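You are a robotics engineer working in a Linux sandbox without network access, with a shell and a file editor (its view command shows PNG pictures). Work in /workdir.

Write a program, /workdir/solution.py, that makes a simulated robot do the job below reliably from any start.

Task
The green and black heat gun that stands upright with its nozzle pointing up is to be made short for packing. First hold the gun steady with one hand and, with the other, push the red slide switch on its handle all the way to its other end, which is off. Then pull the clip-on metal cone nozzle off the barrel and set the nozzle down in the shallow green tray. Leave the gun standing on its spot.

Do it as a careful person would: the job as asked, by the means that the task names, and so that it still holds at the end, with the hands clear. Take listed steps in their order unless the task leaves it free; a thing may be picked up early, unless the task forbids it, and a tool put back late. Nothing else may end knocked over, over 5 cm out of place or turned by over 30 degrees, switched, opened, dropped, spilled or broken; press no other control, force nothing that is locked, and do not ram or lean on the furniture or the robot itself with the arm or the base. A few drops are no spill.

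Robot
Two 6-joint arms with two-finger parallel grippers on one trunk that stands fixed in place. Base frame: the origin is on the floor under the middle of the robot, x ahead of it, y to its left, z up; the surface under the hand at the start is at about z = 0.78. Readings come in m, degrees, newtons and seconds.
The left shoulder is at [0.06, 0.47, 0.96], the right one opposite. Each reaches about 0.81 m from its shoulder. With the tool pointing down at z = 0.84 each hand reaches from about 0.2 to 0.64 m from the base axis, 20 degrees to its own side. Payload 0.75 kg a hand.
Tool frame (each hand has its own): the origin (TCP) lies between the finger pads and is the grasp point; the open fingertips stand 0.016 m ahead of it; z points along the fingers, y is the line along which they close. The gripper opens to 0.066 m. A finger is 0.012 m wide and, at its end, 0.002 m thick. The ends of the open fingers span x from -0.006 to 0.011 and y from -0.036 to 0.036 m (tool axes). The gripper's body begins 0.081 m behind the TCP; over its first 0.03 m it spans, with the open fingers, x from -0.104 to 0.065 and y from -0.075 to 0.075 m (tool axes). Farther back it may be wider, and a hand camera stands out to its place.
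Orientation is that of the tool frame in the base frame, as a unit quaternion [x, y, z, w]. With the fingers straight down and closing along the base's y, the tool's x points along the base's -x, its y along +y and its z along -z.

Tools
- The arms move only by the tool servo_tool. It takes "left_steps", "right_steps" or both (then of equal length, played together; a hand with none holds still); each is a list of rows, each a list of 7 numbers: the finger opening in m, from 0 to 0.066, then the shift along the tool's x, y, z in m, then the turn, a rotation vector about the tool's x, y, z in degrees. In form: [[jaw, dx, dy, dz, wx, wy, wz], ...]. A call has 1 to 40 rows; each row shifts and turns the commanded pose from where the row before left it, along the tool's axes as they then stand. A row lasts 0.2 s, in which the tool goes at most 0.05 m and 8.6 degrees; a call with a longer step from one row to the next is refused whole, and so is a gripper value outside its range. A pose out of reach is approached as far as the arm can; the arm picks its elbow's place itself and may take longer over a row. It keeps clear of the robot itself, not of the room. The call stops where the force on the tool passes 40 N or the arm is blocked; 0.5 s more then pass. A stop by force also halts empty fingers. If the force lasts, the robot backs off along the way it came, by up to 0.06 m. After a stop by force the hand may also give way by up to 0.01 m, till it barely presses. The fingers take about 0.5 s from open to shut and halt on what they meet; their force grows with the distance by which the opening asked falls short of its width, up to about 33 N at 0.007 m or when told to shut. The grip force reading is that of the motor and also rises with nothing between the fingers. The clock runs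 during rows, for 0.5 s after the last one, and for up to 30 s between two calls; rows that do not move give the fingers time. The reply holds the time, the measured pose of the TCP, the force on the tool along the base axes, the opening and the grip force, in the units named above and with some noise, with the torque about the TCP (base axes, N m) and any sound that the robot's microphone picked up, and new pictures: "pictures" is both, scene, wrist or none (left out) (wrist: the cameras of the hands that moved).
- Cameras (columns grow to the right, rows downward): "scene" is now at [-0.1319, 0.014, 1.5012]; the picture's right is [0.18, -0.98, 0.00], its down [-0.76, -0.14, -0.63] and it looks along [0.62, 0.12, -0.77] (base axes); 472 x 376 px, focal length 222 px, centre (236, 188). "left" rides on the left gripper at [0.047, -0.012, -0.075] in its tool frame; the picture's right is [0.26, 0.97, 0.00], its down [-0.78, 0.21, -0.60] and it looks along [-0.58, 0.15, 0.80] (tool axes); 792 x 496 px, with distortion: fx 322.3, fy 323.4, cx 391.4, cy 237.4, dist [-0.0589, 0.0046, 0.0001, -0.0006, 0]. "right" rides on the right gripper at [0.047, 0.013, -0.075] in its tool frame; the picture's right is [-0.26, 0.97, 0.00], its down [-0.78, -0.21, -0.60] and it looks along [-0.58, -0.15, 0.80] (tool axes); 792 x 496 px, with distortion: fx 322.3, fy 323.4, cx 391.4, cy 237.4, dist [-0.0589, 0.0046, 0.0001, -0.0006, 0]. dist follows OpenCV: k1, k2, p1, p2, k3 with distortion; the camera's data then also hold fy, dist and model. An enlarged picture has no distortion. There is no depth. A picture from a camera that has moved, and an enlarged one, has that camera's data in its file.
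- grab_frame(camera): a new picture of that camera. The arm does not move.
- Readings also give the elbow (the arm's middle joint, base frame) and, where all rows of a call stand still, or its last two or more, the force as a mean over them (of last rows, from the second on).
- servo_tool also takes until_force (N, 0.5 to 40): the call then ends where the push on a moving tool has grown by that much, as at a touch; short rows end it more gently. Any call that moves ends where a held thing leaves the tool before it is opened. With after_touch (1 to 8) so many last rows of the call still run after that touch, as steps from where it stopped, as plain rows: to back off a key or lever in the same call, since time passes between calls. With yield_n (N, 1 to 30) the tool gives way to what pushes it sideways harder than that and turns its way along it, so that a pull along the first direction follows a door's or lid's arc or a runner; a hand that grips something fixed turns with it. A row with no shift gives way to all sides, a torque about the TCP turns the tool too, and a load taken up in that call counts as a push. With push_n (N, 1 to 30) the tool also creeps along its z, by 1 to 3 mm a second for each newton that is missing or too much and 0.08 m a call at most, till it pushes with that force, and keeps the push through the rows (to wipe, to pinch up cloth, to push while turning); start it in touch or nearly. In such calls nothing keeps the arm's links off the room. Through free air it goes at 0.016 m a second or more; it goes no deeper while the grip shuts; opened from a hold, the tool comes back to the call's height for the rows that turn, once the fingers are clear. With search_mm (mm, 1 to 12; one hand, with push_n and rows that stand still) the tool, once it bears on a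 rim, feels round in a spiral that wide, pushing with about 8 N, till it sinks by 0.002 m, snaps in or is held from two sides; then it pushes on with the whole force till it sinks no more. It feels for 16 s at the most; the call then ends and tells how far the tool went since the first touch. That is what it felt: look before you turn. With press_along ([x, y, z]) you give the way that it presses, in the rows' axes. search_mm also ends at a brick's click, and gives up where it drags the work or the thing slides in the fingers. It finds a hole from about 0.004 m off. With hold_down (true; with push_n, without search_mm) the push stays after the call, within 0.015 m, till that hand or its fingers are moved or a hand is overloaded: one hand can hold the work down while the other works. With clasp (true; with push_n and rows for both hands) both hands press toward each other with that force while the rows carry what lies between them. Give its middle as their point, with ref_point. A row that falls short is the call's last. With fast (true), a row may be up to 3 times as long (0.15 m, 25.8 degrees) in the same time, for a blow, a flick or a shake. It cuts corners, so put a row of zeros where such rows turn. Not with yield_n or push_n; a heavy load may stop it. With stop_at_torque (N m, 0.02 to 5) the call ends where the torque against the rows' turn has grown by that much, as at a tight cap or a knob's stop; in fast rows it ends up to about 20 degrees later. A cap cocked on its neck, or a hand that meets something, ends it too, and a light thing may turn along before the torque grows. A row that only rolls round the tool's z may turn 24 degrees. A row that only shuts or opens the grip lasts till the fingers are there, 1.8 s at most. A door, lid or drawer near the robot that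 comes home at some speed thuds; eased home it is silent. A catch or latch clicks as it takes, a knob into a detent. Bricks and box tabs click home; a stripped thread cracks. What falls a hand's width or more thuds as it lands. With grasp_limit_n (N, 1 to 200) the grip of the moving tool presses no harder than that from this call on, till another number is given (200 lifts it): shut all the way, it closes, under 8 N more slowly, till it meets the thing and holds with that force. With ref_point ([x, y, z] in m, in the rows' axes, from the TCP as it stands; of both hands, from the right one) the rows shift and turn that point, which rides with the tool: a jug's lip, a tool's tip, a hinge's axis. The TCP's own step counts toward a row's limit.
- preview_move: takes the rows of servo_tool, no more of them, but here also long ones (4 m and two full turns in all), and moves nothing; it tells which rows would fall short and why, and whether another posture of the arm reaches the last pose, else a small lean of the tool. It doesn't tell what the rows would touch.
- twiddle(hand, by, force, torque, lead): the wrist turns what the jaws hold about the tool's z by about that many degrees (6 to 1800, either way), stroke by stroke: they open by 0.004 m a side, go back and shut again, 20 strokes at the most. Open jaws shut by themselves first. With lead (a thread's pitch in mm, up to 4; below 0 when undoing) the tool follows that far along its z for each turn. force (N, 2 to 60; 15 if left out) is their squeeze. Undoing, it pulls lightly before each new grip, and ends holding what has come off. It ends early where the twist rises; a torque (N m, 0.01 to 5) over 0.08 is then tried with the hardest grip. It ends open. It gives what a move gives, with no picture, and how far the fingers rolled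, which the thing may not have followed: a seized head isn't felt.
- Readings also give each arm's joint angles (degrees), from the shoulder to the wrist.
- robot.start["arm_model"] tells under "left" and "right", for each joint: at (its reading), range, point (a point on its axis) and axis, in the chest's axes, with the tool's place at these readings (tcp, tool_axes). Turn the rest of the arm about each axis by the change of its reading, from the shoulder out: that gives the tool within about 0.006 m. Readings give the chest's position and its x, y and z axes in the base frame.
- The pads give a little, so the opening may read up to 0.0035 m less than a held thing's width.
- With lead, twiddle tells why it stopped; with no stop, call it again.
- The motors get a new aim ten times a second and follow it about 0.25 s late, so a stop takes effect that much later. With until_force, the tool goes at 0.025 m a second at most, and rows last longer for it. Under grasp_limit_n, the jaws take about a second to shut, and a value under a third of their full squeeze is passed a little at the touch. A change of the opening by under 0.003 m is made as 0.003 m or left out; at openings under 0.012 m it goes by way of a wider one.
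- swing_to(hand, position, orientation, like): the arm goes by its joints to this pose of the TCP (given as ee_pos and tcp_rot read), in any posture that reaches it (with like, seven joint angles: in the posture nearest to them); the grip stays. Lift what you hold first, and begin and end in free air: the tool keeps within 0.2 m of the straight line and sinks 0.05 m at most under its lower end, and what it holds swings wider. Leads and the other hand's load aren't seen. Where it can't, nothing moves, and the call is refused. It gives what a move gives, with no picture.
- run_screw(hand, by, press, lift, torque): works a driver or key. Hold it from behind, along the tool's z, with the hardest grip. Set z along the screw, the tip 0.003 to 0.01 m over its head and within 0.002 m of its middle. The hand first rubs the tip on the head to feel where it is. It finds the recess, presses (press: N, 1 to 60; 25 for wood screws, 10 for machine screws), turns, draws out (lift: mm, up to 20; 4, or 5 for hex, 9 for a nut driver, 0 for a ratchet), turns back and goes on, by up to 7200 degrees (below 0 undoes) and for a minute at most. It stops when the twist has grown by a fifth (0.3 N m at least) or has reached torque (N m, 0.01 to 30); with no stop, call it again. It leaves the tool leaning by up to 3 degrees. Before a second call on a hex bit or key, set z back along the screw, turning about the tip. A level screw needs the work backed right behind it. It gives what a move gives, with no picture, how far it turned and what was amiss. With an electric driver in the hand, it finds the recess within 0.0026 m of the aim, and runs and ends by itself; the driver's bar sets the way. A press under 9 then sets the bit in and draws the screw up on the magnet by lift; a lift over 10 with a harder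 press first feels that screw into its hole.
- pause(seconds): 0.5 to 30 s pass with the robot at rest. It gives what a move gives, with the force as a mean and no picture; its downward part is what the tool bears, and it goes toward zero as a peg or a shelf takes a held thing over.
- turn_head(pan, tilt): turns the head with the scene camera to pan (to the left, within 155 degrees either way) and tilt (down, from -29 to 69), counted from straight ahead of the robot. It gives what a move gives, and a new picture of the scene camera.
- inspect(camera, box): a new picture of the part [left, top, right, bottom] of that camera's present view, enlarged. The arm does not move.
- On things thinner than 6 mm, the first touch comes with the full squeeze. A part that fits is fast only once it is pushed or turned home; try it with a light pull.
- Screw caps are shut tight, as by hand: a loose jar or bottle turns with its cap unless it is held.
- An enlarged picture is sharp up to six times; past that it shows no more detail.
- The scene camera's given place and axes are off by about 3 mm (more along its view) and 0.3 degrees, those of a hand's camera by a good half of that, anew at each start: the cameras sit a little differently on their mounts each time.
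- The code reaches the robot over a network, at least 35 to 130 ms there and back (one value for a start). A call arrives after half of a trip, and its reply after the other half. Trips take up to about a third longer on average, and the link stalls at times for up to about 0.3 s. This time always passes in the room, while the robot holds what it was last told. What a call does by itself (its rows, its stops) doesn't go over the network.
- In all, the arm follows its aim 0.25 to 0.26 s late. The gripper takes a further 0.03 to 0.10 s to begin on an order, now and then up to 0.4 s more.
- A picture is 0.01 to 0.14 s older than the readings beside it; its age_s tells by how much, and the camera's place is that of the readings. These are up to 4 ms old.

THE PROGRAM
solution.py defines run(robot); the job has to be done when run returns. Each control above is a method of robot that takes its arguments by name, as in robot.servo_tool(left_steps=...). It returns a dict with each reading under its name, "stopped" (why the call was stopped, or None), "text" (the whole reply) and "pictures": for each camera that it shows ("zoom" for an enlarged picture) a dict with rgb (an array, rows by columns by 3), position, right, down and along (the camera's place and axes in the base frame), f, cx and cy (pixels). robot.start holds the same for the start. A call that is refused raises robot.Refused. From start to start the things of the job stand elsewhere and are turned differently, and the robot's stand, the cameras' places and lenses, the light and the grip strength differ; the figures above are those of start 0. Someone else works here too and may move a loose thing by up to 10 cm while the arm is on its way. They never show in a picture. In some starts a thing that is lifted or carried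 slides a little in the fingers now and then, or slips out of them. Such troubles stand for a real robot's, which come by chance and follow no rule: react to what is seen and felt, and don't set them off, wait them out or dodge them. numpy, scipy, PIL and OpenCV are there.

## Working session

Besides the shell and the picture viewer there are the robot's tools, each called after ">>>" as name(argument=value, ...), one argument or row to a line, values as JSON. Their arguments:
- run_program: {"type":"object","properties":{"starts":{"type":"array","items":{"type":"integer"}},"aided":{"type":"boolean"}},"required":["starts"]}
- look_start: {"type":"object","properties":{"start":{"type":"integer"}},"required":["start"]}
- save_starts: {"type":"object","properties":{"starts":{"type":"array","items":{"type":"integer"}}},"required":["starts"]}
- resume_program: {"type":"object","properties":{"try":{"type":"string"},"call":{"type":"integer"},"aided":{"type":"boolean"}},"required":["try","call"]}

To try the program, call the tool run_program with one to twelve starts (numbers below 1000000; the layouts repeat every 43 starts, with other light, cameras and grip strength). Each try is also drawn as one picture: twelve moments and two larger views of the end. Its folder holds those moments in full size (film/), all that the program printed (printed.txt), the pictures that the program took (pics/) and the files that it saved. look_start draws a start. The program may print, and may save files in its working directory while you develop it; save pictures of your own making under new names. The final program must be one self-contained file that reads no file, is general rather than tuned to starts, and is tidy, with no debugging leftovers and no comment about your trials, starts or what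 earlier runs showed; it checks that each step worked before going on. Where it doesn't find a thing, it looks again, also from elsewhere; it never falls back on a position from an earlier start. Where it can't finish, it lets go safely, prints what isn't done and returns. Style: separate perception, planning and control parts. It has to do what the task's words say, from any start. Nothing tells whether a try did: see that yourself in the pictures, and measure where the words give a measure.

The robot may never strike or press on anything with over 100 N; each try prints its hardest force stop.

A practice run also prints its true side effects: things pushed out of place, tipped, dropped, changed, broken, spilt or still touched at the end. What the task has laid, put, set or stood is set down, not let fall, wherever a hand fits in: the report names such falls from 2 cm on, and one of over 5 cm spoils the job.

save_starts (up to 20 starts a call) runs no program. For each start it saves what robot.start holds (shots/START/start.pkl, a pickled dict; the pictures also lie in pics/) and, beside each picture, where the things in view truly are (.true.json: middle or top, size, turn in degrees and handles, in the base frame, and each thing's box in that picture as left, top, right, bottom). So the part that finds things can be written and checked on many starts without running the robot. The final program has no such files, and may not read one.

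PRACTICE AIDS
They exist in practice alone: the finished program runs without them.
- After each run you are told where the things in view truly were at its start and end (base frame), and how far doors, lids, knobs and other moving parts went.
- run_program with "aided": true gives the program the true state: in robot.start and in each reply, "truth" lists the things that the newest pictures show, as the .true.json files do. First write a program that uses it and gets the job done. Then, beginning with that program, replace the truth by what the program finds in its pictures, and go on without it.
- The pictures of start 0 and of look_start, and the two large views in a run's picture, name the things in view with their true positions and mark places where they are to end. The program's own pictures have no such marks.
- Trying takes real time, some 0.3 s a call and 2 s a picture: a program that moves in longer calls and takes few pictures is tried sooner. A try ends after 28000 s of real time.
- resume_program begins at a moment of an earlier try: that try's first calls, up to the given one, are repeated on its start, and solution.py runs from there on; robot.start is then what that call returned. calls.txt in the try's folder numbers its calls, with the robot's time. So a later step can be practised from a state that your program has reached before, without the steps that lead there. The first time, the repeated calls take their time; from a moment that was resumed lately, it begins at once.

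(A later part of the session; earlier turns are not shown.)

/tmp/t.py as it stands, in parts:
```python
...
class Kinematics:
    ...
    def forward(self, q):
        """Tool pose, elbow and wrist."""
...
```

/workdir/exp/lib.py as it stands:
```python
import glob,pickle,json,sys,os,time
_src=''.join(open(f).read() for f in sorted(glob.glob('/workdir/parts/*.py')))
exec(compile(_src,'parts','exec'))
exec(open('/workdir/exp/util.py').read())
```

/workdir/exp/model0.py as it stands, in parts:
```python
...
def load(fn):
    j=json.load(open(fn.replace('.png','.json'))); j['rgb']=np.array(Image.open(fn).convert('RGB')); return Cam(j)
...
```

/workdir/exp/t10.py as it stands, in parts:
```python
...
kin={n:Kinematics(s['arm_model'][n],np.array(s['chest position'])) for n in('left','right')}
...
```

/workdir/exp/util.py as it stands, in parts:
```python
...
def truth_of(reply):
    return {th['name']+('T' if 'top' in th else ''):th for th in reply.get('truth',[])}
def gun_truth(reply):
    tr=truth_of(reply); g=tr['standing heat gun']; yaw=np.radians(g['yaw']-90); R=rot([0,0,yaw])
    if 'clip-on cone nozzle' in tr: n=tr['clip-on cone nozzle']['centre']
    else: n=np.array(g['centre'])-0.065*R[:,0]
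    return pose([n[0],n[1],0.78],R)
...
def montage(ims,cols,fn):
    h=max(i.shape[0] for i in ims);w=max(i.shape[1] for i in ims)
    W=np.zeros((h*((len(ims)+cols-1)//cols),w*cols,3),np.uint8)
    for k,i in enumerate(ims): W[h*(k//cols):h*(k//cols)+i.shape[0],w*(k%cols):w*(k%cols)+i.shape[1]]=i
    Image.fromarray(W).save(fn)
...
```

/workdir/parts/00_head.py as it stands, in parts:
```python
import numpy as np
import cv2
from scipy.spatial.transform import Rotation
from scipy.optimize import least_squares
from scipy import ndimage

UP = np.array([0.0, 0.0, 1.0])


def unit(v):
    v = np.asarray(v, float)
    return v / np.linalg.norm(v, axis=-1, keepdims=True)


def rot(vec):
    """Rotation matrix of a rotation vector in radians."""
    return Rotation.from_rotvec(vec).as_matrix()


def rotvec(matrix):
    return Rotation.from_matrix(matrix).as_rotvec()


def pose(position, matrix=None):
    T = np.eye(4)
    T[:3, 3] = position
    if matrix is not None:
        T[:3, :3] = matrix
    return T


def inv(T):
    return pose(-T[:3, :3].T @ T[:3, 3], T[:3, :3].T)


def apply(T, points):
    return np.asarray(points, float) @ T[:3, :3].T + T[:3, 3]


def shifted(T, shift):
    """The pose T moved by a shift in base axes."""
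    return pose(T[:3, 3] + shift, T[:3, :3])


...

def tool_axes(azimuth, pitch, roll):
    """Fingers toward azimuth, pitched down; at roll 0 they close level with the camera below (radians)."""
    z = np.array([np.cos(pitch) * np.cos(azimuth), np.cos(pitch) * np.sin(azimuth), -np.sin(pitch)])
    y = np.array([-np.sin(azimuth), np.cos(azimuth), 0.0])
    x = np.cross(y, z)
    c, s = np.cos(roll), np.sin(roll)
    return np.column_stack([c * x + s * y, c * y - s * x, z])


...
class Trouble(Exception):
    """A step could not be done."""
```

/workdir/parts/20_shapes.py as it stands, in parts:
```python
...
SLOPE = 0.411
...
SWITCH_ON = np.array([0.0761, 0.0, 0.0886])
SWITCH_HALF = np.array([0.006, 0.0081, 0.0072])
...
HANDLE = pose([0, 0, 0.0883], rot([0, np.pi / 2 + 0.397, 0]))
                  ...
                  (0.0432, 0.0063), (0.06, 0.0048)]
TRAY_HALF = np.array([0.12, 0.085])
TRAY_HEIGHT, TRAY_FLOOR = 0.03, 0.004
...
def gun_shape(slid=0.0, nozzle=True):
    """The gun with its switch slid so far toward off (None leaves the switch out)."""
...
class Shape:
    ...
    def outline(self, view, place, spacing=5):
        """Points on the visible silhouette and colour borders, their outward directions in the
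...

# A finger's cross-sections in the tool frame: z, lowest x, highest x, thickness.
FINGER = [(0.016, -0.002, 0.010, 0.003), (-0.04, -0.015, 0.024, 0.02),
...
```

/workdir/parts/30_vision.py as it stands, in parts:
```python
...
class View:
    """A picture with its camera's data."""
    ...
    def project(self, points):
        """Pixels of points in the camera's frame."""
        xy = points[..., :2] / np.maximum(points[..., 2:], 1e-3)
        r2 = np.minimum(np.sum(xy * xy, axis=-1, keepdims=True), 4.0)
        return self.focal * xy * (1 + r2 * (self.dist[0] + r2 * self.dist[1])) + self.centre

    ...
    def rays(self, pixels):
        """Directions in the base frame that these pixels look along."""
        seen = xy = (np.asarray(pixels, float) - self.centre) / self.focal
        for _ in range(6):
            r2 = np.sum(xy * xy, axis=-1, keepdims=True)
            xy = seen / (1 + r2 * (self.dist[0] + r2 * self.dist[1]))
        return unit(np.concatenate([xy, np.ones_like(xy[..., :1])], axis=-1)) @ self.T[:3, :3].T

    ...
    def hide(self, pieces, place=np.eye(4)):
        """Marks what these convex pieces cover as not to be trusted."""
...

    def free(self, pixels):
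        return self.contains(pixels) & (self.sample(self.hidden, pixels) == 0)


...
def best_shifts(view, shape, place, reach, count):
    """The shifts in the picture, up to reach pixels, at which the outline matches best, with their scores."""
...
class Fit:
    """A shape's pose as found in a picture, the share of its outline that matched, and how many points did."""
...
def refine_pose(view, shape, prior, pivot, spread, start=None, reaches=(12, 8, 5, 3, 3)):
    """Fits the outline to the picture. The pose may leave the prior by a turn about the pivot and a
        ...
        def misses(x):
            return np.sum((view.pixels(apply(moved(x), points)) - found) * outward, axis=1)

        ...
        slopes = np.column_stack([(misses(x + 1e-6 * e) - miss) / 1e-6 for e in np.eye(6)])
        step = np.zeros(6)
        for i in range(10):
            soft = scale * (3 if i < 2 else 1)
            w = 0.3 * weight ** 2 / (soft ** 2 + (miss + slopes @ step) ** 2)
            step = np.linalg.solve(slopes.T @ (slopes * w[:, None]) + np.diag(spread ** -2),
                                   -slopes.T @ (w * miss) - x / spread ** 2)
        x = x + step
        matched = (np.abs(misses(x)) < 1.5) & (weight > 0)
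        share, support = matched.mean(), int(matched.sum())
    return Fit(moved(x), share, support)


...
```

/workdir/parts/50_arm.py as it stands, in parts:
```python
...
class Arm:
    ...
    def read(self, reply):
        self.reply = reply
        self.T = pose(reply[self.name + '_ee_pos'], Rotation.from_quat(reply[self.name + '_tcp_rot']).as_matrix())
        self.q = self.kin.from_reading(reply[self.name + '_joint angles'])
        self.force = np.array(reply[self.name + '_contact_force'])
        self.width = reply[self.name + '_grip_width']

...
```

>>> resume_program(
  try="010_start129",
  call=27,
  aided=true,
)

```text
start 129: the program ran to its end; ended at 63 s after 16 calls; force stops 0; side effects: gun stand is still touched; gun stand/cap is still touched; picture: runs/015_start129/film.png
truly, at the start (base frame, m): standing heat gun middle [0.431, -0.027, 0.906], turned -74.0 degrees; standing heat gun switch middle [0.42, -0.03, 0.868], slid to 0.016 (shut 0.0, open 0.016); clip-on cone nozzle middle [0.493, -0.009, 1.046], turned -74.0 degrees; passed tray top [0.36, 0.246, 0.784], turned 5.0 degrees; passed tray middle [0.36, 0.246, 0.795], turned 5.0 degrees
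truly, at the end (base frame, m): standing heat gun middle [0.432, -0.026, 0.906], turned -74.0 degrees; clip-on cone nozzle middle [0.494, -0.009, 1.047], turned -74.0 degrees; passed tray top [0.36, 0.246, 0.784], turned 5.0 degrees; passed tray middle [0.36, 0.246, 0.795], turned 5.0 degrees
truly, parts that move: standing heat gun switch slides from 0 (shut) to 16 (open) mm: 16 at the start, 16 to 16 on the way, 16 at the end
1 0 [ 0.   0.   0.   0.   0.1 -0.1] [-0.15  1.3   2.05  0.01  0.88 -0.02] 
1 1 [-1.   0.   0.   0.2  0.  -0.2] [-2.03  0.1   0.36  0.36  0.26  0.09] 
1 2 [-2.  -0.1  0.1  0.5 -0.1 -0.5] [-5.34  0.12 -0.91  0.5   0.05 -0.14] 
1 -1 [ 0.7  0.   0.  -1.6 -0.1  1.4] [ 2.84  0.51  0.24 -0.21  0.21  0.12] 
1 -2 [ 1.7  0.   0.  -1.7 -0.1  1.4] [ 5.24  0.03  0.26 -0.48  0.27  0.14] 
1 0 [ 0.   0.   0.1  0.2 -0.1 -0.5] [-0.3   0.14  0.26 -0.04  0.31 -0.07] 
4 3 [ 0.1  0.   0.1 -1.6 -0.1  0. ] [ 0.7   0.73  0.71 -0.39  0.25 -0.32] 
4 6 [ 0.5  0.   0.1 -1.7  0.  -0.1] [ 1.27  0.55  1.11 -0.53  0.34 -0.41] 
4 -3 [-0.4  0.   0.1  0.4 -0.1  0.4] [-0.46  0.59  1.12  0.33  0.12  0.26] 
4 -6 [-0.7  0.   0.1  0.2 -0.2  0.8] [-1.67  0.08  0.16  0.39  0.3   0.21] 
4 0 [-0.1  0.   0.1 -0.6 -0.1 -0.2] [-0.01  0.29  0.47 -0.03 -0.1  -0.08] 
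6 3 [-0.1  0.   0.1 -0.4 -0.1 -1.1] [-0.07  0.28  0.57 -0.25  0.18 -0.3 ] 
6 6 [-0.2  0.   0.1 -1.2 -0.1 -0.2] [ 0.33  0.38  0.53 -0.17  0.01 -0.18] 
6 -3 [ 0.   0.   0.  -0.3  0.   1.2] [0.32 0.79 1.78 0.29 0.23 0.32] 
6 -6 [ 0.   0.   0.  -0.1  0.   1.1] [0.02 0.61 1.86 0.18 0.44 0.23] 
6 0 [ 0.   0.   0.  -0.2  0.  -1. ] [ 0.01  0.4   1.66 -0.28  0.29 -0.29]
```

```bash
cd /workdir
python3 - <<'E'
import re
p='parts/20_shapes.py'; s=open(p).read()
i=s.index("# A finger's cross-sections")
s=s[:i]+'''class Solid:
    """A union of boxes with rounded edges, each given as (pose of its middle, half sizes, radius)."""

    def __init__(self, boxes):
        self.boxes = list(boxes)
        self.frames = np.array([inv(T) for T, _, _ in self.boxes])
        self.radius = np.array([[radius] for _, _, radius in self.boxes])
        self.core = np.array([[half] for _, half, _ in self.boxes]) - self.radius[..., None]

    def gap(self, balls):
        """The least distance from these balls (x, y, z, radius)."""
        local = balls[:, :3] @ self.frames[:, :3, :3].transpose(0, 2, 1) + self.frames[:, None, :3, 3]
        over = np.abs(local) - self.core
        distance = np.linalg.norm(np.maximum(over, 0), axis=2) + np.minimum(over.max(axis=2), 0)
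        return np.min(distance - self.radius - balls[:, 3])

    def corners(self, pad=0.0):
        signs = np.array(list(itertools.product((-1, 1), repeat=3)))
        return [apply(T, signs * (np.array(half) + pad)) for T, half, _ in self.boxes]


def upright_box(low, high, radius=0.0):
    return pose(np.add(low, high) / 2), np.subtract(high, low) / 2, radius


def gun_solid(place):
    boxes = [upright_box([-0.037, -0.038, 0], [0.037, 0.038, 0.145], 0.02),
             upright_box([-0.028, -0.028, 0.1], [0.028, 0.028, 0.24], 0.028),
             upright_box([-0.019, -0.019, 0.2], [0.019, 0.019, 0.276], 0.019),
             upright_box([-0.007, -0.007, 0.25], [0.007, 0.007, 0.298], 0.007),
             (HANDLE @ pose([0, 0, 0.08]), [0.024, 0.021, 0.08], 0.014),
             upright_box([0.143, -0.036, 0], [0.166, 0.036, 0.051], 0.004),
             (pose(SWITCH_ON, rot([0, SLOPE, 0])), SWITCH_HALF, 0.002)]
    return Solid((place @ T, half, radius) for T, half, radius in boxes)


def tray_walls(place):
    (a, b), h, wall = TRAY_HALF, TRAY_HEIGHT, 0.008
    boxes = [upright_box([-a, -b, 0], [wall - a, b, h]), upright_box([a - wall, -b, 0], [a, b, h]),
             upright_box([-a, -b, 0], [a, wall - b, h]), upright_box([-a, b - wall, 0], [a, b, h])]
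    return [(place @ T, half, radius) for T, half, radius in boxes]


# The robot is modelled as balls (x, y, z, radius). A finger's cross-sections in the tool
# frame are z, lowest x, highest x and thickness.
FINGER = np.array([(0.016, -0.002, 0.010, 0.003), (-0.04, -0.015, 0.024, 0.02),
                   (-0.05, -0.018, 0.033, 0.023), (-0.07, -0.02, 0.033, 0.023)])
FINGER_TIP = np.array([0.004, 0.0, 0.016])
HAND_BALLS = np.array([(x, y, -0.088, 0.017) for x in (-0.02, 0, 0.02) for y in np.linspace(-0.062, 0.062, 7)]
                      + [(0.054, y, -0.083, 0.014) for y in (-0.012, 0.012)]
                      + [(-0.085, y, -0.103, 0.024) for y in (-0.01, 0.01)] + [(-0.05, 0, -0.117, 0.022)]
                      + [(0, 0, z, 0.036) for z in (-0.125, -0.15, -0.175, -0.2)])


@functools.lru_cache(maxsize=64)
def finger_balls(opening):
    balls = []
    for z in (0.0145, 0.01, 0.004, -0.004, -0.014, -0.026, -0.04, -0.055):
        low, high, thick = (np.interp(-z, -FINGER[:, 0], FINGER[:, k]) for k in (1, 2, 3))
        balls += [(x, side * (opening + thick) / 2, z, thick / 2)
                  for side in (1, -1) for x in np.linspace(low + thick / 2, high - thick / 2, 3)]
    return np.array(balls)


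def finger_pieces(opening, pad=0.0):
    """Convex pieces of both fingers, as corner points in the tool frame."""
    return [np.array([[x, side * (opening / 2 + y), z + pad]
                      for z, low, high, thick in pair
                      for x in np.linspace(low - pad, high + pad, 3) for y in (-pad, thick + pad)])
            for side in (1, -1) for pair in zip(FINGER, FINGER[1:])]


def placed(T, balls):
    return np.column_stack([apply(T, balls[:, :3]), balls[:, 3]])


def arm_balls(kin, q, opening):
    """The balls of an arm's fingers and those of the rest of it, in the base frame."""
    T, elbow, wrist = kin.forward(q)
    links = np.vstack([np.linspace([*wrist, 0.04], [*elbow, 0.045], 8)[1:],
                       np.linspace([*elbow, 0.05], [*kin.shoulder, 0.05], 5)[1:]])
    return placed(T, finger_balls(round(opening, 3))), np.vstack([placed(T, HAND_BALLS), links])


def ball_gap(one, other):
    return np.min(cdist(one[:, :3], other[:, :3]) - one[:, 3:] - other[:, 3])
'''
s=s.replace("TRAY_HALF = np","BENCH = 0.78\nTRAY_HALF = np")
open(p,'w').write(s)
p='parts/00_head.py'; s=open(p).read()
s=s.replace('''import numpy as np
import cv2
from scipy.spatial.transform import Rotation
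from scipy.optimize import least_squares
from scipy import ndimage
''','''import functools
import itertools

import cv2
import numpy as np
from scipy import ndimage
from scipy.spatial.distance import cdist
from scipy.spatial.transform import Rotation
''')
s=s.replace('''def tool_axes(''','''def standing(x, y, yaw):
    """The pose of something that stands on the bench."""
    return pose([x, y, BENCH], rot([0, 0, yaw]))


def heading(vector):
    return np.arctan2(vector[1], vector[0])


def tool_axes(''')
s=s.replace("UP = np.array([0.0, 0.0, 1.0])\n","UP = np.array([0.0, 0.0, 1.0])\nBENCH = 0.78\n")
open(p,'w').write(s)
p='parts/20_shapes.py'; s=open(p).read().replace("BENCH = 0.78\n",""); open(p,'w').write(s)

p='parts/30_vision.py'; s=open(p).read()
s=s.replace('''    def free(self, pixels):''','''    def hide_balls(self, balls):
        points = apply(inv(self.T), balls[:, :3])
        for point, pixel, radius in zip(points, self.project(points), balls[:, 3]):
            if point[2] > radius and np.abs(pixel).max() < 4000:
                size = self.focal[0] * radius * np.linalg.norm(point) / point[2] ** 2
                cv2.circle(self.hidden, np.round(pixel).astype(int).tolist(), int(size) + 1, 1, -1)

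    def green(self):
        """How surely each pixel has the bright green of the gun and the tray, from 0 to 1."""
        r, g, b = np.moveaxis(self.rgb, 2, 0)
        return np.clip(((g - np.maximum(r, b)) / (g + 8) - 0.28) / 0.12, 0, 1)

    def free(self, pixels):''')
s=s.replace('''        matched = (np.abs(misses(x)) < 1.5) & (weight > 0)
''','''        distance = np.linalg.norm(apply(moved(x), points) - view.T[:3, 3], axis=1)
        matched = (np.abs(misses(x)) < np.maximum(1.5, 0.001 * view.focal[0] / distance)) & (weight > 0)
''')
open(p,'w').write(s)
E
cat > parts/35_scene.py <<'E'


CELL = 0.005
GRID = np.stack(np.meshgrid(np.arange(0.15, 0.85, CELL), np.arange(-1.0, 0.9, CELL), [BENCH], indexing='ij'), -1)[:, :, 0]


def from_above(view, image, shift=(0, 0, 0)):
    """An image of the view laid out over the bench's grid, and which cells the view shows."""
    points = apply(inv(view.T), GRID + shift)
    pixels = view.project(points)
    return (cv2.remap(np.float32(image), np.float32(pixels), None, cv2.INTER_LINEAR),
            view.free(pixels) & (points[..., 2] > 0.3 * np.linalg.norm(points, axis=-1)))


class Bench:
    """The light strip of the work top: its near and far edge and its brightness."""

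    def __init__(self, view):
        rgb, seen = from_above(view, view.rgb)
        seen &= np.abs(GRID[..., 1]) < 0.6
        light = rgb.min(axis=2)
        self.level = np.percentile(light[seen], 85)
        colour = np.median(rgb[seen & (light > self.level)], axis=0)
        bare = seen & (light > 0.65 * self.level) & (np.ptp(rgb / colour, axis=2) < 0.1)
        rows, count = ndimage.label(bare.sum(axis=1) > 0.35 * np.maximum(seen.sum(axis=1), 20))
        xs = GRID[rows == 1 + np.argmax(np.bincount(rows)[1:]), 0, 0] if count else []
        if len(xs) * CELL < 0.2:
            raise Trouble('the bench is not in view')
        self.near, self.far = xs[0], xs[-1]
        self.cells = (GRID[..., 0] > self.near + 0.01) & (GRID[..., 0] < self.far - 0.01)

    def dark(self, view):
        """How surely each pixel is black, from 0 to 1."""
        return np.clip((0.6 - view.rgb.max(axis=2) / self.level) / 0.2, 0, 1)


def gun_candidates(view, bench):
    """Places where a narrow green body seems to stand under a black barrel, the likeliest first."""
    green, dark = view.green(), bench.dark(view)
    sight = GRID - view.T[:3, 3]
    toward = unit(sight * [1, 1, 0])
    side = np.cross(UP, toward)

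    def mean(image, heights, offsets, depth):
        return np.mean([np.multiply(*from_above(view, image, z * UP + y * side - depth * toward))
                        for z in heights for y in offsets], axis=0)

    body = mean(green, (0.025, 0.05, 0.075), (-0.03, -0.015, 0, 0.015, 0.03), 0.025)
    barrel = mean(dark, (0.12, 0.15, 0.18), (-0.015, 0, 0.015), 0.025)
    under = mean(green, (-0.02,), (-0.02, 0, 0.02), 0.04)
    beside = np.minimum(*(mean(np.maximum(green, dark), (0.03, 0.06), (y,), 0) for y in (-0.055, 0.055)))
    score = ndimage.gaussian_filter(np.sqrt(body) * barrel * (1 - under) * (1 - beside), 1) * bench.cells
    peaks = (score == ndimage.maximum_filter(score, 15)) & (score > 0.15)
    return GRID[peaks][np.argsort(-score[peaks])][:3]


def fit_standing(view, shape, places, reach):
    """The best fit of a thing on the bench, begun from the best matching of these places."""
    starts = []
    for place in places:
        points = shape.outline(view, place, 8)[0]
        for shift, score in best_shifts(view, shape, place, reach, 1) if len(points) > 10 else []:
            middle = apply(place, points.mean(axis=0))
            ray = view.rays(view.pixels(middle) + shift)
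            moved = view.T[:3, 3] + ray * (middle[2] - view.T[2, 3]) / ray[2]
            starts.append((score - 0.3 * len(points), shifted(place, moved - middle)))
    starts.sort(key=lambda start: -start[0])
    fits = [refine_pose(view, shape, place, place[:3, 3], [0.005, 0.005, 0.3, 0.02, 0.02, 0.001])
            for _, place in starts[:5]]
    return max(fits, key=lambda fit: fit.share * np.sqrt(fit.support), default=Fit(places[0], 0, 0))


def find_tray(views):
    """The tray's pose from one or more views, or None."""
    evidence = np.zeros(GRID.shape[:2], np.float32)
    for view in views:
        green, seen = from_above(view, view.green(), 0.6 * TRAY_HEIGHT * UP)
        evidence += (2 * green - 1) * seen
    evidence = np.clip(evidence, -1, 1)
    offsets = np.stack(np.meshgrid(*[np.arange(-36, 37) * CELL] * 2, indexing='ij'), -1)
    best = (0.4 * 4 * TRAY_HALF.prod() / CELL ** 2, None)
    for yaw in np.radians(np.arange(0, 180, 4)):
        outside = (np.abs(offsets @ rot([0, 0, yaw])[:2, :2]) - TRAY_HALF).max(axis=2)
        inside, ring = np.float32(outside < 0.003), np.float32((outside >= 0.003) & (outside < 0.025))
        score = (cv2.filter2D(evidence, -1, inside, borderType=cv2.BORDER_CONSTANT)
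                 - cv2.filter2D(np.maximum(evidence, 0), -1, ring, borderType=cv2.BORDER_CONSTANT))
        if score.max() > best[0]:
            best = score.max(), standing(*GRID[score == score.max()][0, :2], yaw)
    return best[1]


def find_clutter(view, bench):
    """Boxes round the large dark things on the bench that the view does not hide."""
    dark, seen = from_above(view, bench.dark(view))
    patches, _ = ndimage.label(ndimage.binary_opening((dark > 0.5) & seen & bench.cells, np.ones((7, 7))))
    return [upright_box(GRID[rows.start, columns.start] - [CELL, CELL, 0],
                        GRID[rows.stop - 1, columns.stop - 1] + [CELL, CELL, 0.125])
            for rows, columns in ndimage.find_objects(patches)]
E
cat > exp/t11.py <<'E'
exec(open('exp/lib.py').read())
ims=[]
for f in sorted(glob.glob('runs/013_start*/data.pkl')):
    d=pickle.load(open(f,'rb')); t0=time.time()
    v=View(d['scene']); G=gun_truth(d); b=Bench(v); c=gun_candidates(v,b); t1=time.time()
    z=View(d['zoom']); fit=fit_standing(z,gun_shape(),[standing(*c[0][:2],y) for y in np.radians(np.arange(0,360,15))],30); t2=time.time()
    v.hide(gun_solid(fit.place).corners(0.006)); tr=find_tray([v]); cl=find_clutter(v,b); tt=truth_of(d)
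    D=inv(G)@fit.place; T=tt['passed trayT']
    print(f[9:17],'%.3f %.3f'%(b.near,b.far),len(c),np.round(1000*(c[0]-G[:3,3]))[:2],'fit %.2f %d'%(fit.share,fit.support),np.round(1000*(fit.place-G)[:3,3]),np.round(np.degrees(rotvec(D[:3,:3])),1),'tray',np.round(1000*(tr[:2,3]-T['top'][:2])),round((np.degrees(heading(tr[:,0]))-T['yaw']+90)%180-90),[(np.round(B[:2,3]-h[:2],2),np.round(B[:2,3]+h[:2],2)) for B,h,_ in cl],np.array(tt.get('parts tray',{}).get('centre',[0,0,0])[:2])+[-.1,.15],'%.1f %.1f %.1f'%(t1-t0,t2-t1,time.time()-t2))
E
python3 exp/t11.py
```

```text
start44/ 0.260 0.615 2 [0. 2.] fit 0.79 209 [ 0. -4.  0.] [-0.1 -0.2 -0.1] tray [-4. -6.] 0 [(array([ 0.32, -0.87]), array([ 0.61, -0.42])), (array([0.49, 0.22]), array([0.54, 0.28]))] [ 0.34  -0.419] 0.3 0.5 0.4
start46/ 0.260 0.620 1 [-1. -4.] fit 0.58 123 [ 1. -5.  0.] [0.  0.1 0.3] tray [ 4. -1.] 0 [(array([ 0.31, -0.71]), array([ 0.61, -0.28]))] [ 0.34  -0.284] 0.3 0.5 0.4Traceback (most recent call last):
  File "/workdir/exp/t11.py", line 5, in <module>
    v=View(d['scene']); G=gun_truth(d); b=Bench(v); c=gun_candidates(v,b); t1=time.time()
                                          ~~~~~^^^
  File "parts", line 579, in __init__
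Trouble: the bench is not in view
```

```bash
cd /workdir && cat > exp/t12.py <<'E'
exec(open('exp/lib.py').read())
ims=[]
pics=[pickle.load(open(f,'rb'))['scene'] for f in sorted(glob.glob('runs/013_start*/data.pkl'))]+[pickle.load(open(f'shots/{i}/start.pkl','rb'))['pictures']['scene'] for i in (0,2,4,9,11,14,17,20,21,23,29,30)]
for p in pics:
    v=View(p); rgb,seen=from_above(v,v.rgb); seen&=np.abs(GRID[...,1])<0.6
    light=rgb.min(axis=2); level=np.percentile(light[seen],85); colour=np.median(rgb[seen&(light>level)],axis=0)
    bare=seen&(light>0.65*level)&(np.ptp(rgb/colour,axis=2)<0.1)
    g=from_above(v,v.green())[0]
    im=rgb.astype(np.uint8); im2=np.dstack([255*bare,255*g,0*g]).astype(np.uint8)
    ims.append(np.vstack([im[::-1,::-1],im2[::-1,::-1]])[:,30:-30])
montage(ims,6,'m1.png')
E
python3 exp/t12.py
```

```text
(no output)
```

View /workdir/m1.png

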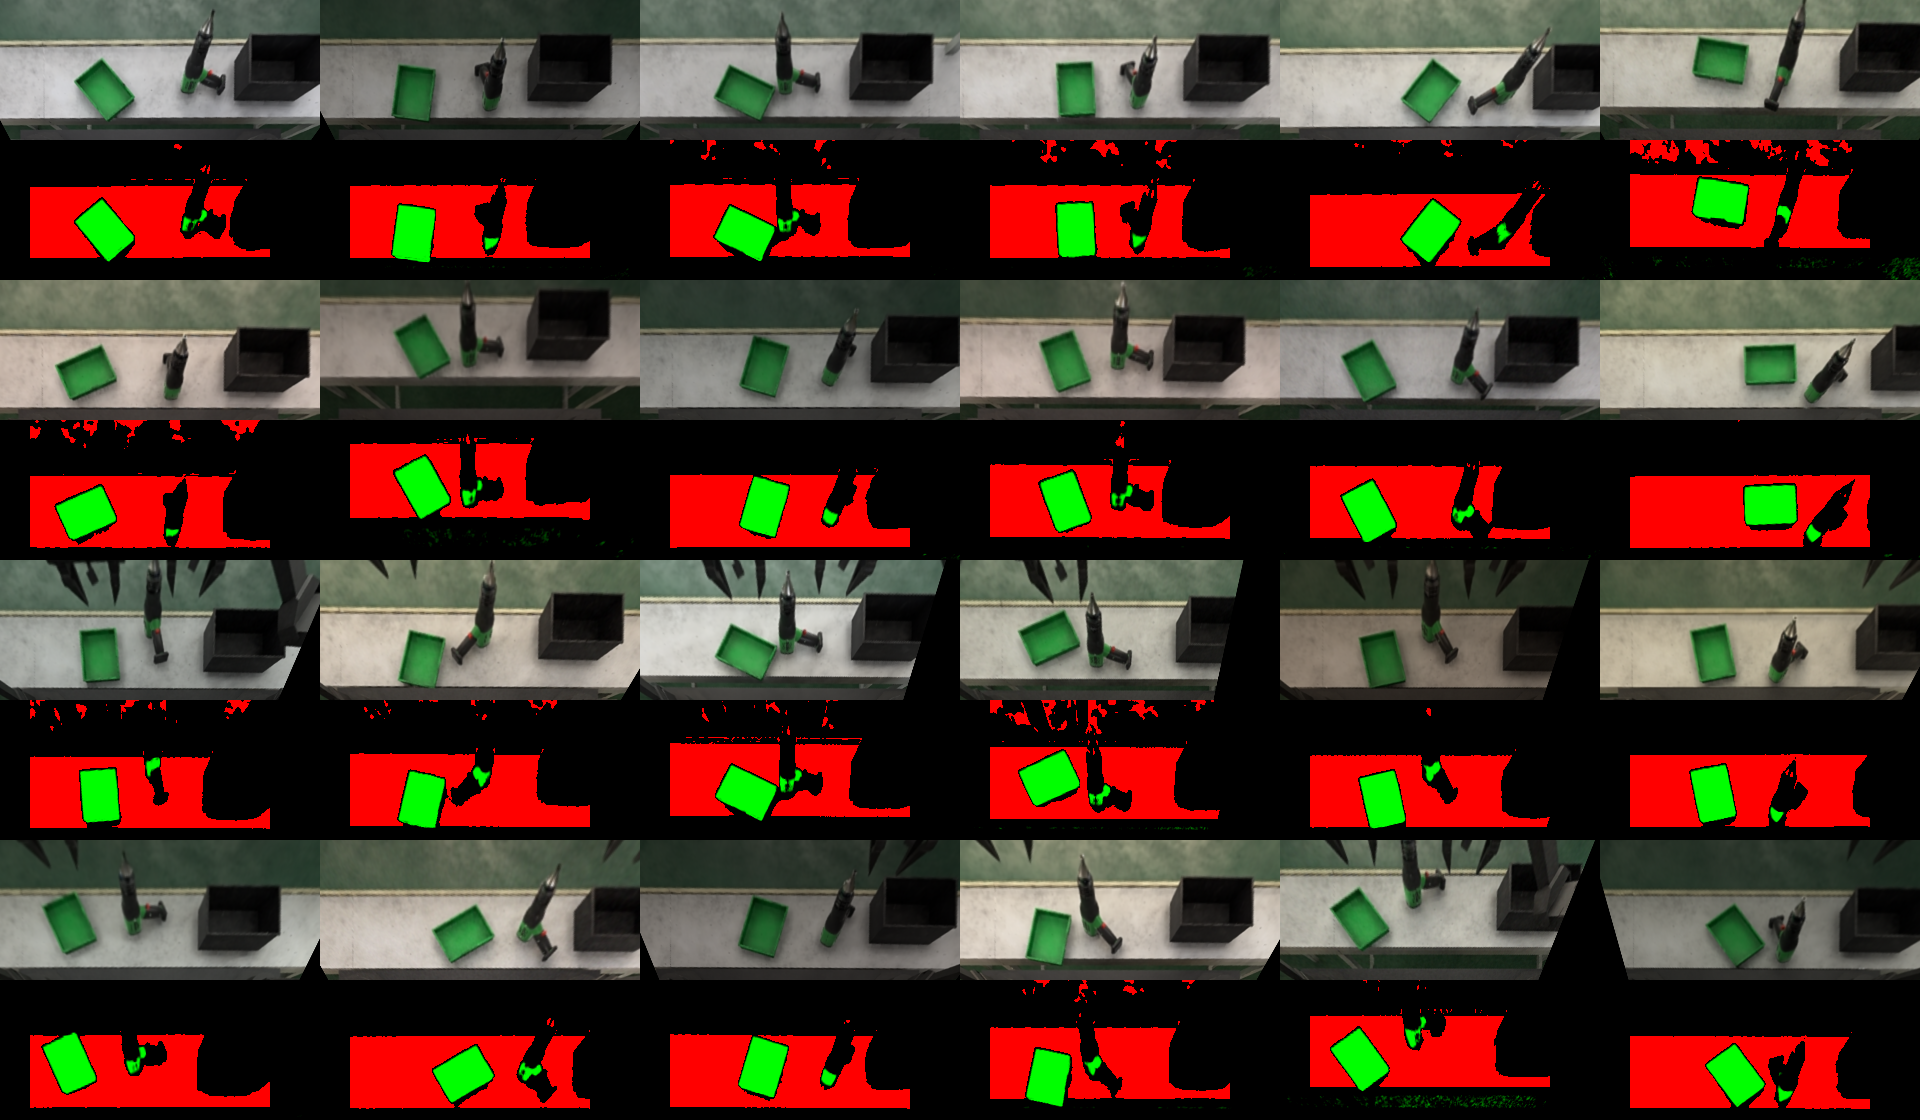

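```bash
cd /workdir && python3 - <<'E'
p='parts/35_scene.py'; s=open(p).read()
a=s.index("        rows, count = ndimage.label(bare"); b=s.index("        self.cells = ")
s=s[:a]+'''        share = np.minimum(bare.sum(axis=1) / np.maximum(seen.sum(axis=1), 20), 0.4)
        strips = np.convolve(share, np.ones(round(self.WIDTH / CELL)) * CELL / self.WIDTH, 'valid')
        if strips.max() < 0.25:
            raise Trouble('the bench is not in view')
        self.near = GRID[np.argmax(strips), 0, 0]
        self.far = self.near + self.WIDTH
'''+s[b:]
s=s.replace('''its brightness."""
''','''its brightness."""
    WIDTH = 0.365
''')
s=s.replace("dark, seen = from_above(view, bench.dark(view))","dark, seen = from_above(view, bench.dark(view) - view.green())")
open(p,'w').write(s)
E
python3 exp/t11.py; cat > exp/t13.py <<'E'
exec(open('exp/lib.py').read())
for i in range(32):
    s=pickle.load(open(f'shots/{i}/start.pkl','rb')); tr=json.load(open(f'shots/{i}/pics/000_scene.true.json'))['things']
    v=View(s['pictures']['scene']); G=gun_truth({'truth':tr}); b=Bench(v); c=gun_candidates(v,b)
    print(i,'%.3f'%b.near,len(c),np.round(1000*(c[0]-G[:3,3]))[:2],end=' | ')
E
python3 exp/t13.py
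```

```text
start44/ 0.260 0.625 2 [0. 2.] fit 0.79 209 [ 0. -4.  0.] [-0.1 -0.2 -0.1] tray [-4. -6.] 0 [(array([ 0.32, -0.87]), array([ 0.62, -0.42]))] [ 0.34  -0.419] 0.3 0.5 0.4
start46/ 0.260 0.625 1 [-1. -4.] fit 0.58 123 [ 1. -5.  0.] [0.  0.1 0.3] tray [ 4. -1.] 0 [(array([ 0.31, -0.71]), array([ 0.62, -0.28]))] [ 0.34  -0.284] 0.3 0.5 0.4
start47/ 0.265 0.630 3 [ 9. -5.] fit 0.71 174 [ 5.  0. -0.] [-0.  -0.  -0.2] tray [ 7. -1.] 0 [(array([ 0.32, -0.72]), array([ 0.62, -0.29]))] [ 0.34 -0.3 ] 0.3 0.6 0.4
start50/ 0.260 0.625 1 [-1.  0.] fit 0.72 166 [-0. -2.  0.] [ 0.1 -0.2  0.2] tray [-2.  1.] 1 [(array([ 0.32, -0.8 ]), array([ 0.62, -0.36]))] [ 0.34  -0.366] 0.3 0.5 0.4
start51/ 0.215 0.580 3 [15. -9.] fit 0.68 187 [ 6. -1.  1.] [-0.1 -0.3  0.2] tray [9. 2.] -2 [(array([ 0.27, -0.98]), array([ 0.57, -0.51]))] [ 0.29  -0.513] 0.3 0.5 0.4
start53/ 0.310 0.675 3 [11. -6.] fit 0.65 166 [-0. -6.  1.] [ 0.  -0.2 -0.6] tray [ 6. -4.] 0 [(array([ 0.37, -0.9 ]), array([ 0.67, -0.44]))] [ 0.39  -0.443] 0.3 0.5 0.4
start56/ 0.210 0.575 3 [-1.  5.] fit 0.66 127 [-1.  4. -0.] [ 0.1  0.  -0. ] tray [0. 7.] -2 [(array([ 0.27, -0.8 ]), array([ 0.57, -0.37]))] [ 0.29  -0.377] 0.3 0.5 0.4
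start58/ 0.360 0.725 1 [ 6. -1.] fit 0.69 177 [ 3. -3.  1.] [-0.2 -0.1 -0.3] tray [ 4. -4.] -1 [(array([ 0.44, -0.7 ]), array([ 0.72, -0.28]))] [-0.1   0.15] 0.3 0.5 0.4
start64/ 0.210 0.575 3 [ 3. -5.] fit 0.58 108 [ 4. -3.  0.] [0.1 0.3 7.3] tray [ 5. -1.] 0 [(array([ 0.32, -0.85]), array([ 0.57, -0.4 ]))] [ 0.329 -0.4  ] 0.2 0.5 0.4
start67/ 0.260 0.625 1 [ 5. -2.] fit 0.75 188 [1. 1. 0.] [-0.1  0.3 -0.2] tray [3. 3.] 0 [(array([ 0.34, -0.68]), array([ 0.62, -0.26]))] [ 0.34 -0.27] 0.3 0.5 0.4
start70/ 0.255 0.620 1 [-3. -9.] fit 0.69 183 [-5. -4.  0.] [-0.2 -0.2  0.3] tray [-4. -2.] 0 [(array([ 0.31, -0.75]), array([ 0.61, -0.32]))] [ 0.34 -0.32] 0.2 0.5 0.4
start74/ 0.210 0.575 3 [ 4. -5.] fit 0.62 128 [ 3. -5.  0.] [0.1 0.3 8.6] tray [ 2. -4.] 0 [(array([ 0.28, -1.  ]), array([ 0.57, -0.6 ]))] [-0.1   0.15] 0.3 0.5 0.4
0 0.205 2 [ 2. -6.] | 1 0.265 1 [5. 2.] | 2 0.215 2 [8. 7.] | 3 0.260 1 [-6. -4.] | 4 0.265 3 [  9. -10.] | 5 0.270 2 [9. 5.] | 6 0.215 1 [20. -4.] | 7 0.260 1 [-1.  5.] | 8 0.210 2 [5. 6.] | 9 0.250 3 [-4. -2.] | 10 0.310 3 [ 26. -11.] | 11 0.210 1 [ 4. -6.] | 12 0.200 3 [-5.  5.] | 13 0.200 3 [-6.  5.] | 14 0.215 1 [1. 0.] | 15 0.360 1 [1. 9.] | 16 0.205 3 [-2.  4.] | 17 0.210 3 [-1.  2.] | 18 0.305 2 [-2. -4.] | 19 0.255 2 [11. -4.] | 20 0.205 1 [ 1. -8.] | 21 0.210 3 [-2.  5.] | 22 0.210 3 [13. -8.] | 23 0.255 2 [ -6. -10.] | 24 0.260 1 [ 0. -2.] | 25 0.220 1 [11. -1.] | 26 0.200 2 [-6. -3.] | 27 0.255 1 [ 2. -9.] | 28 0.215 3 [ 7. -3.] | 29 0.315 1 [ 3. -2.] | 30 0.205 1 [-1. -5.] | 31 0.215 3 [-1. -5.] | 
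```

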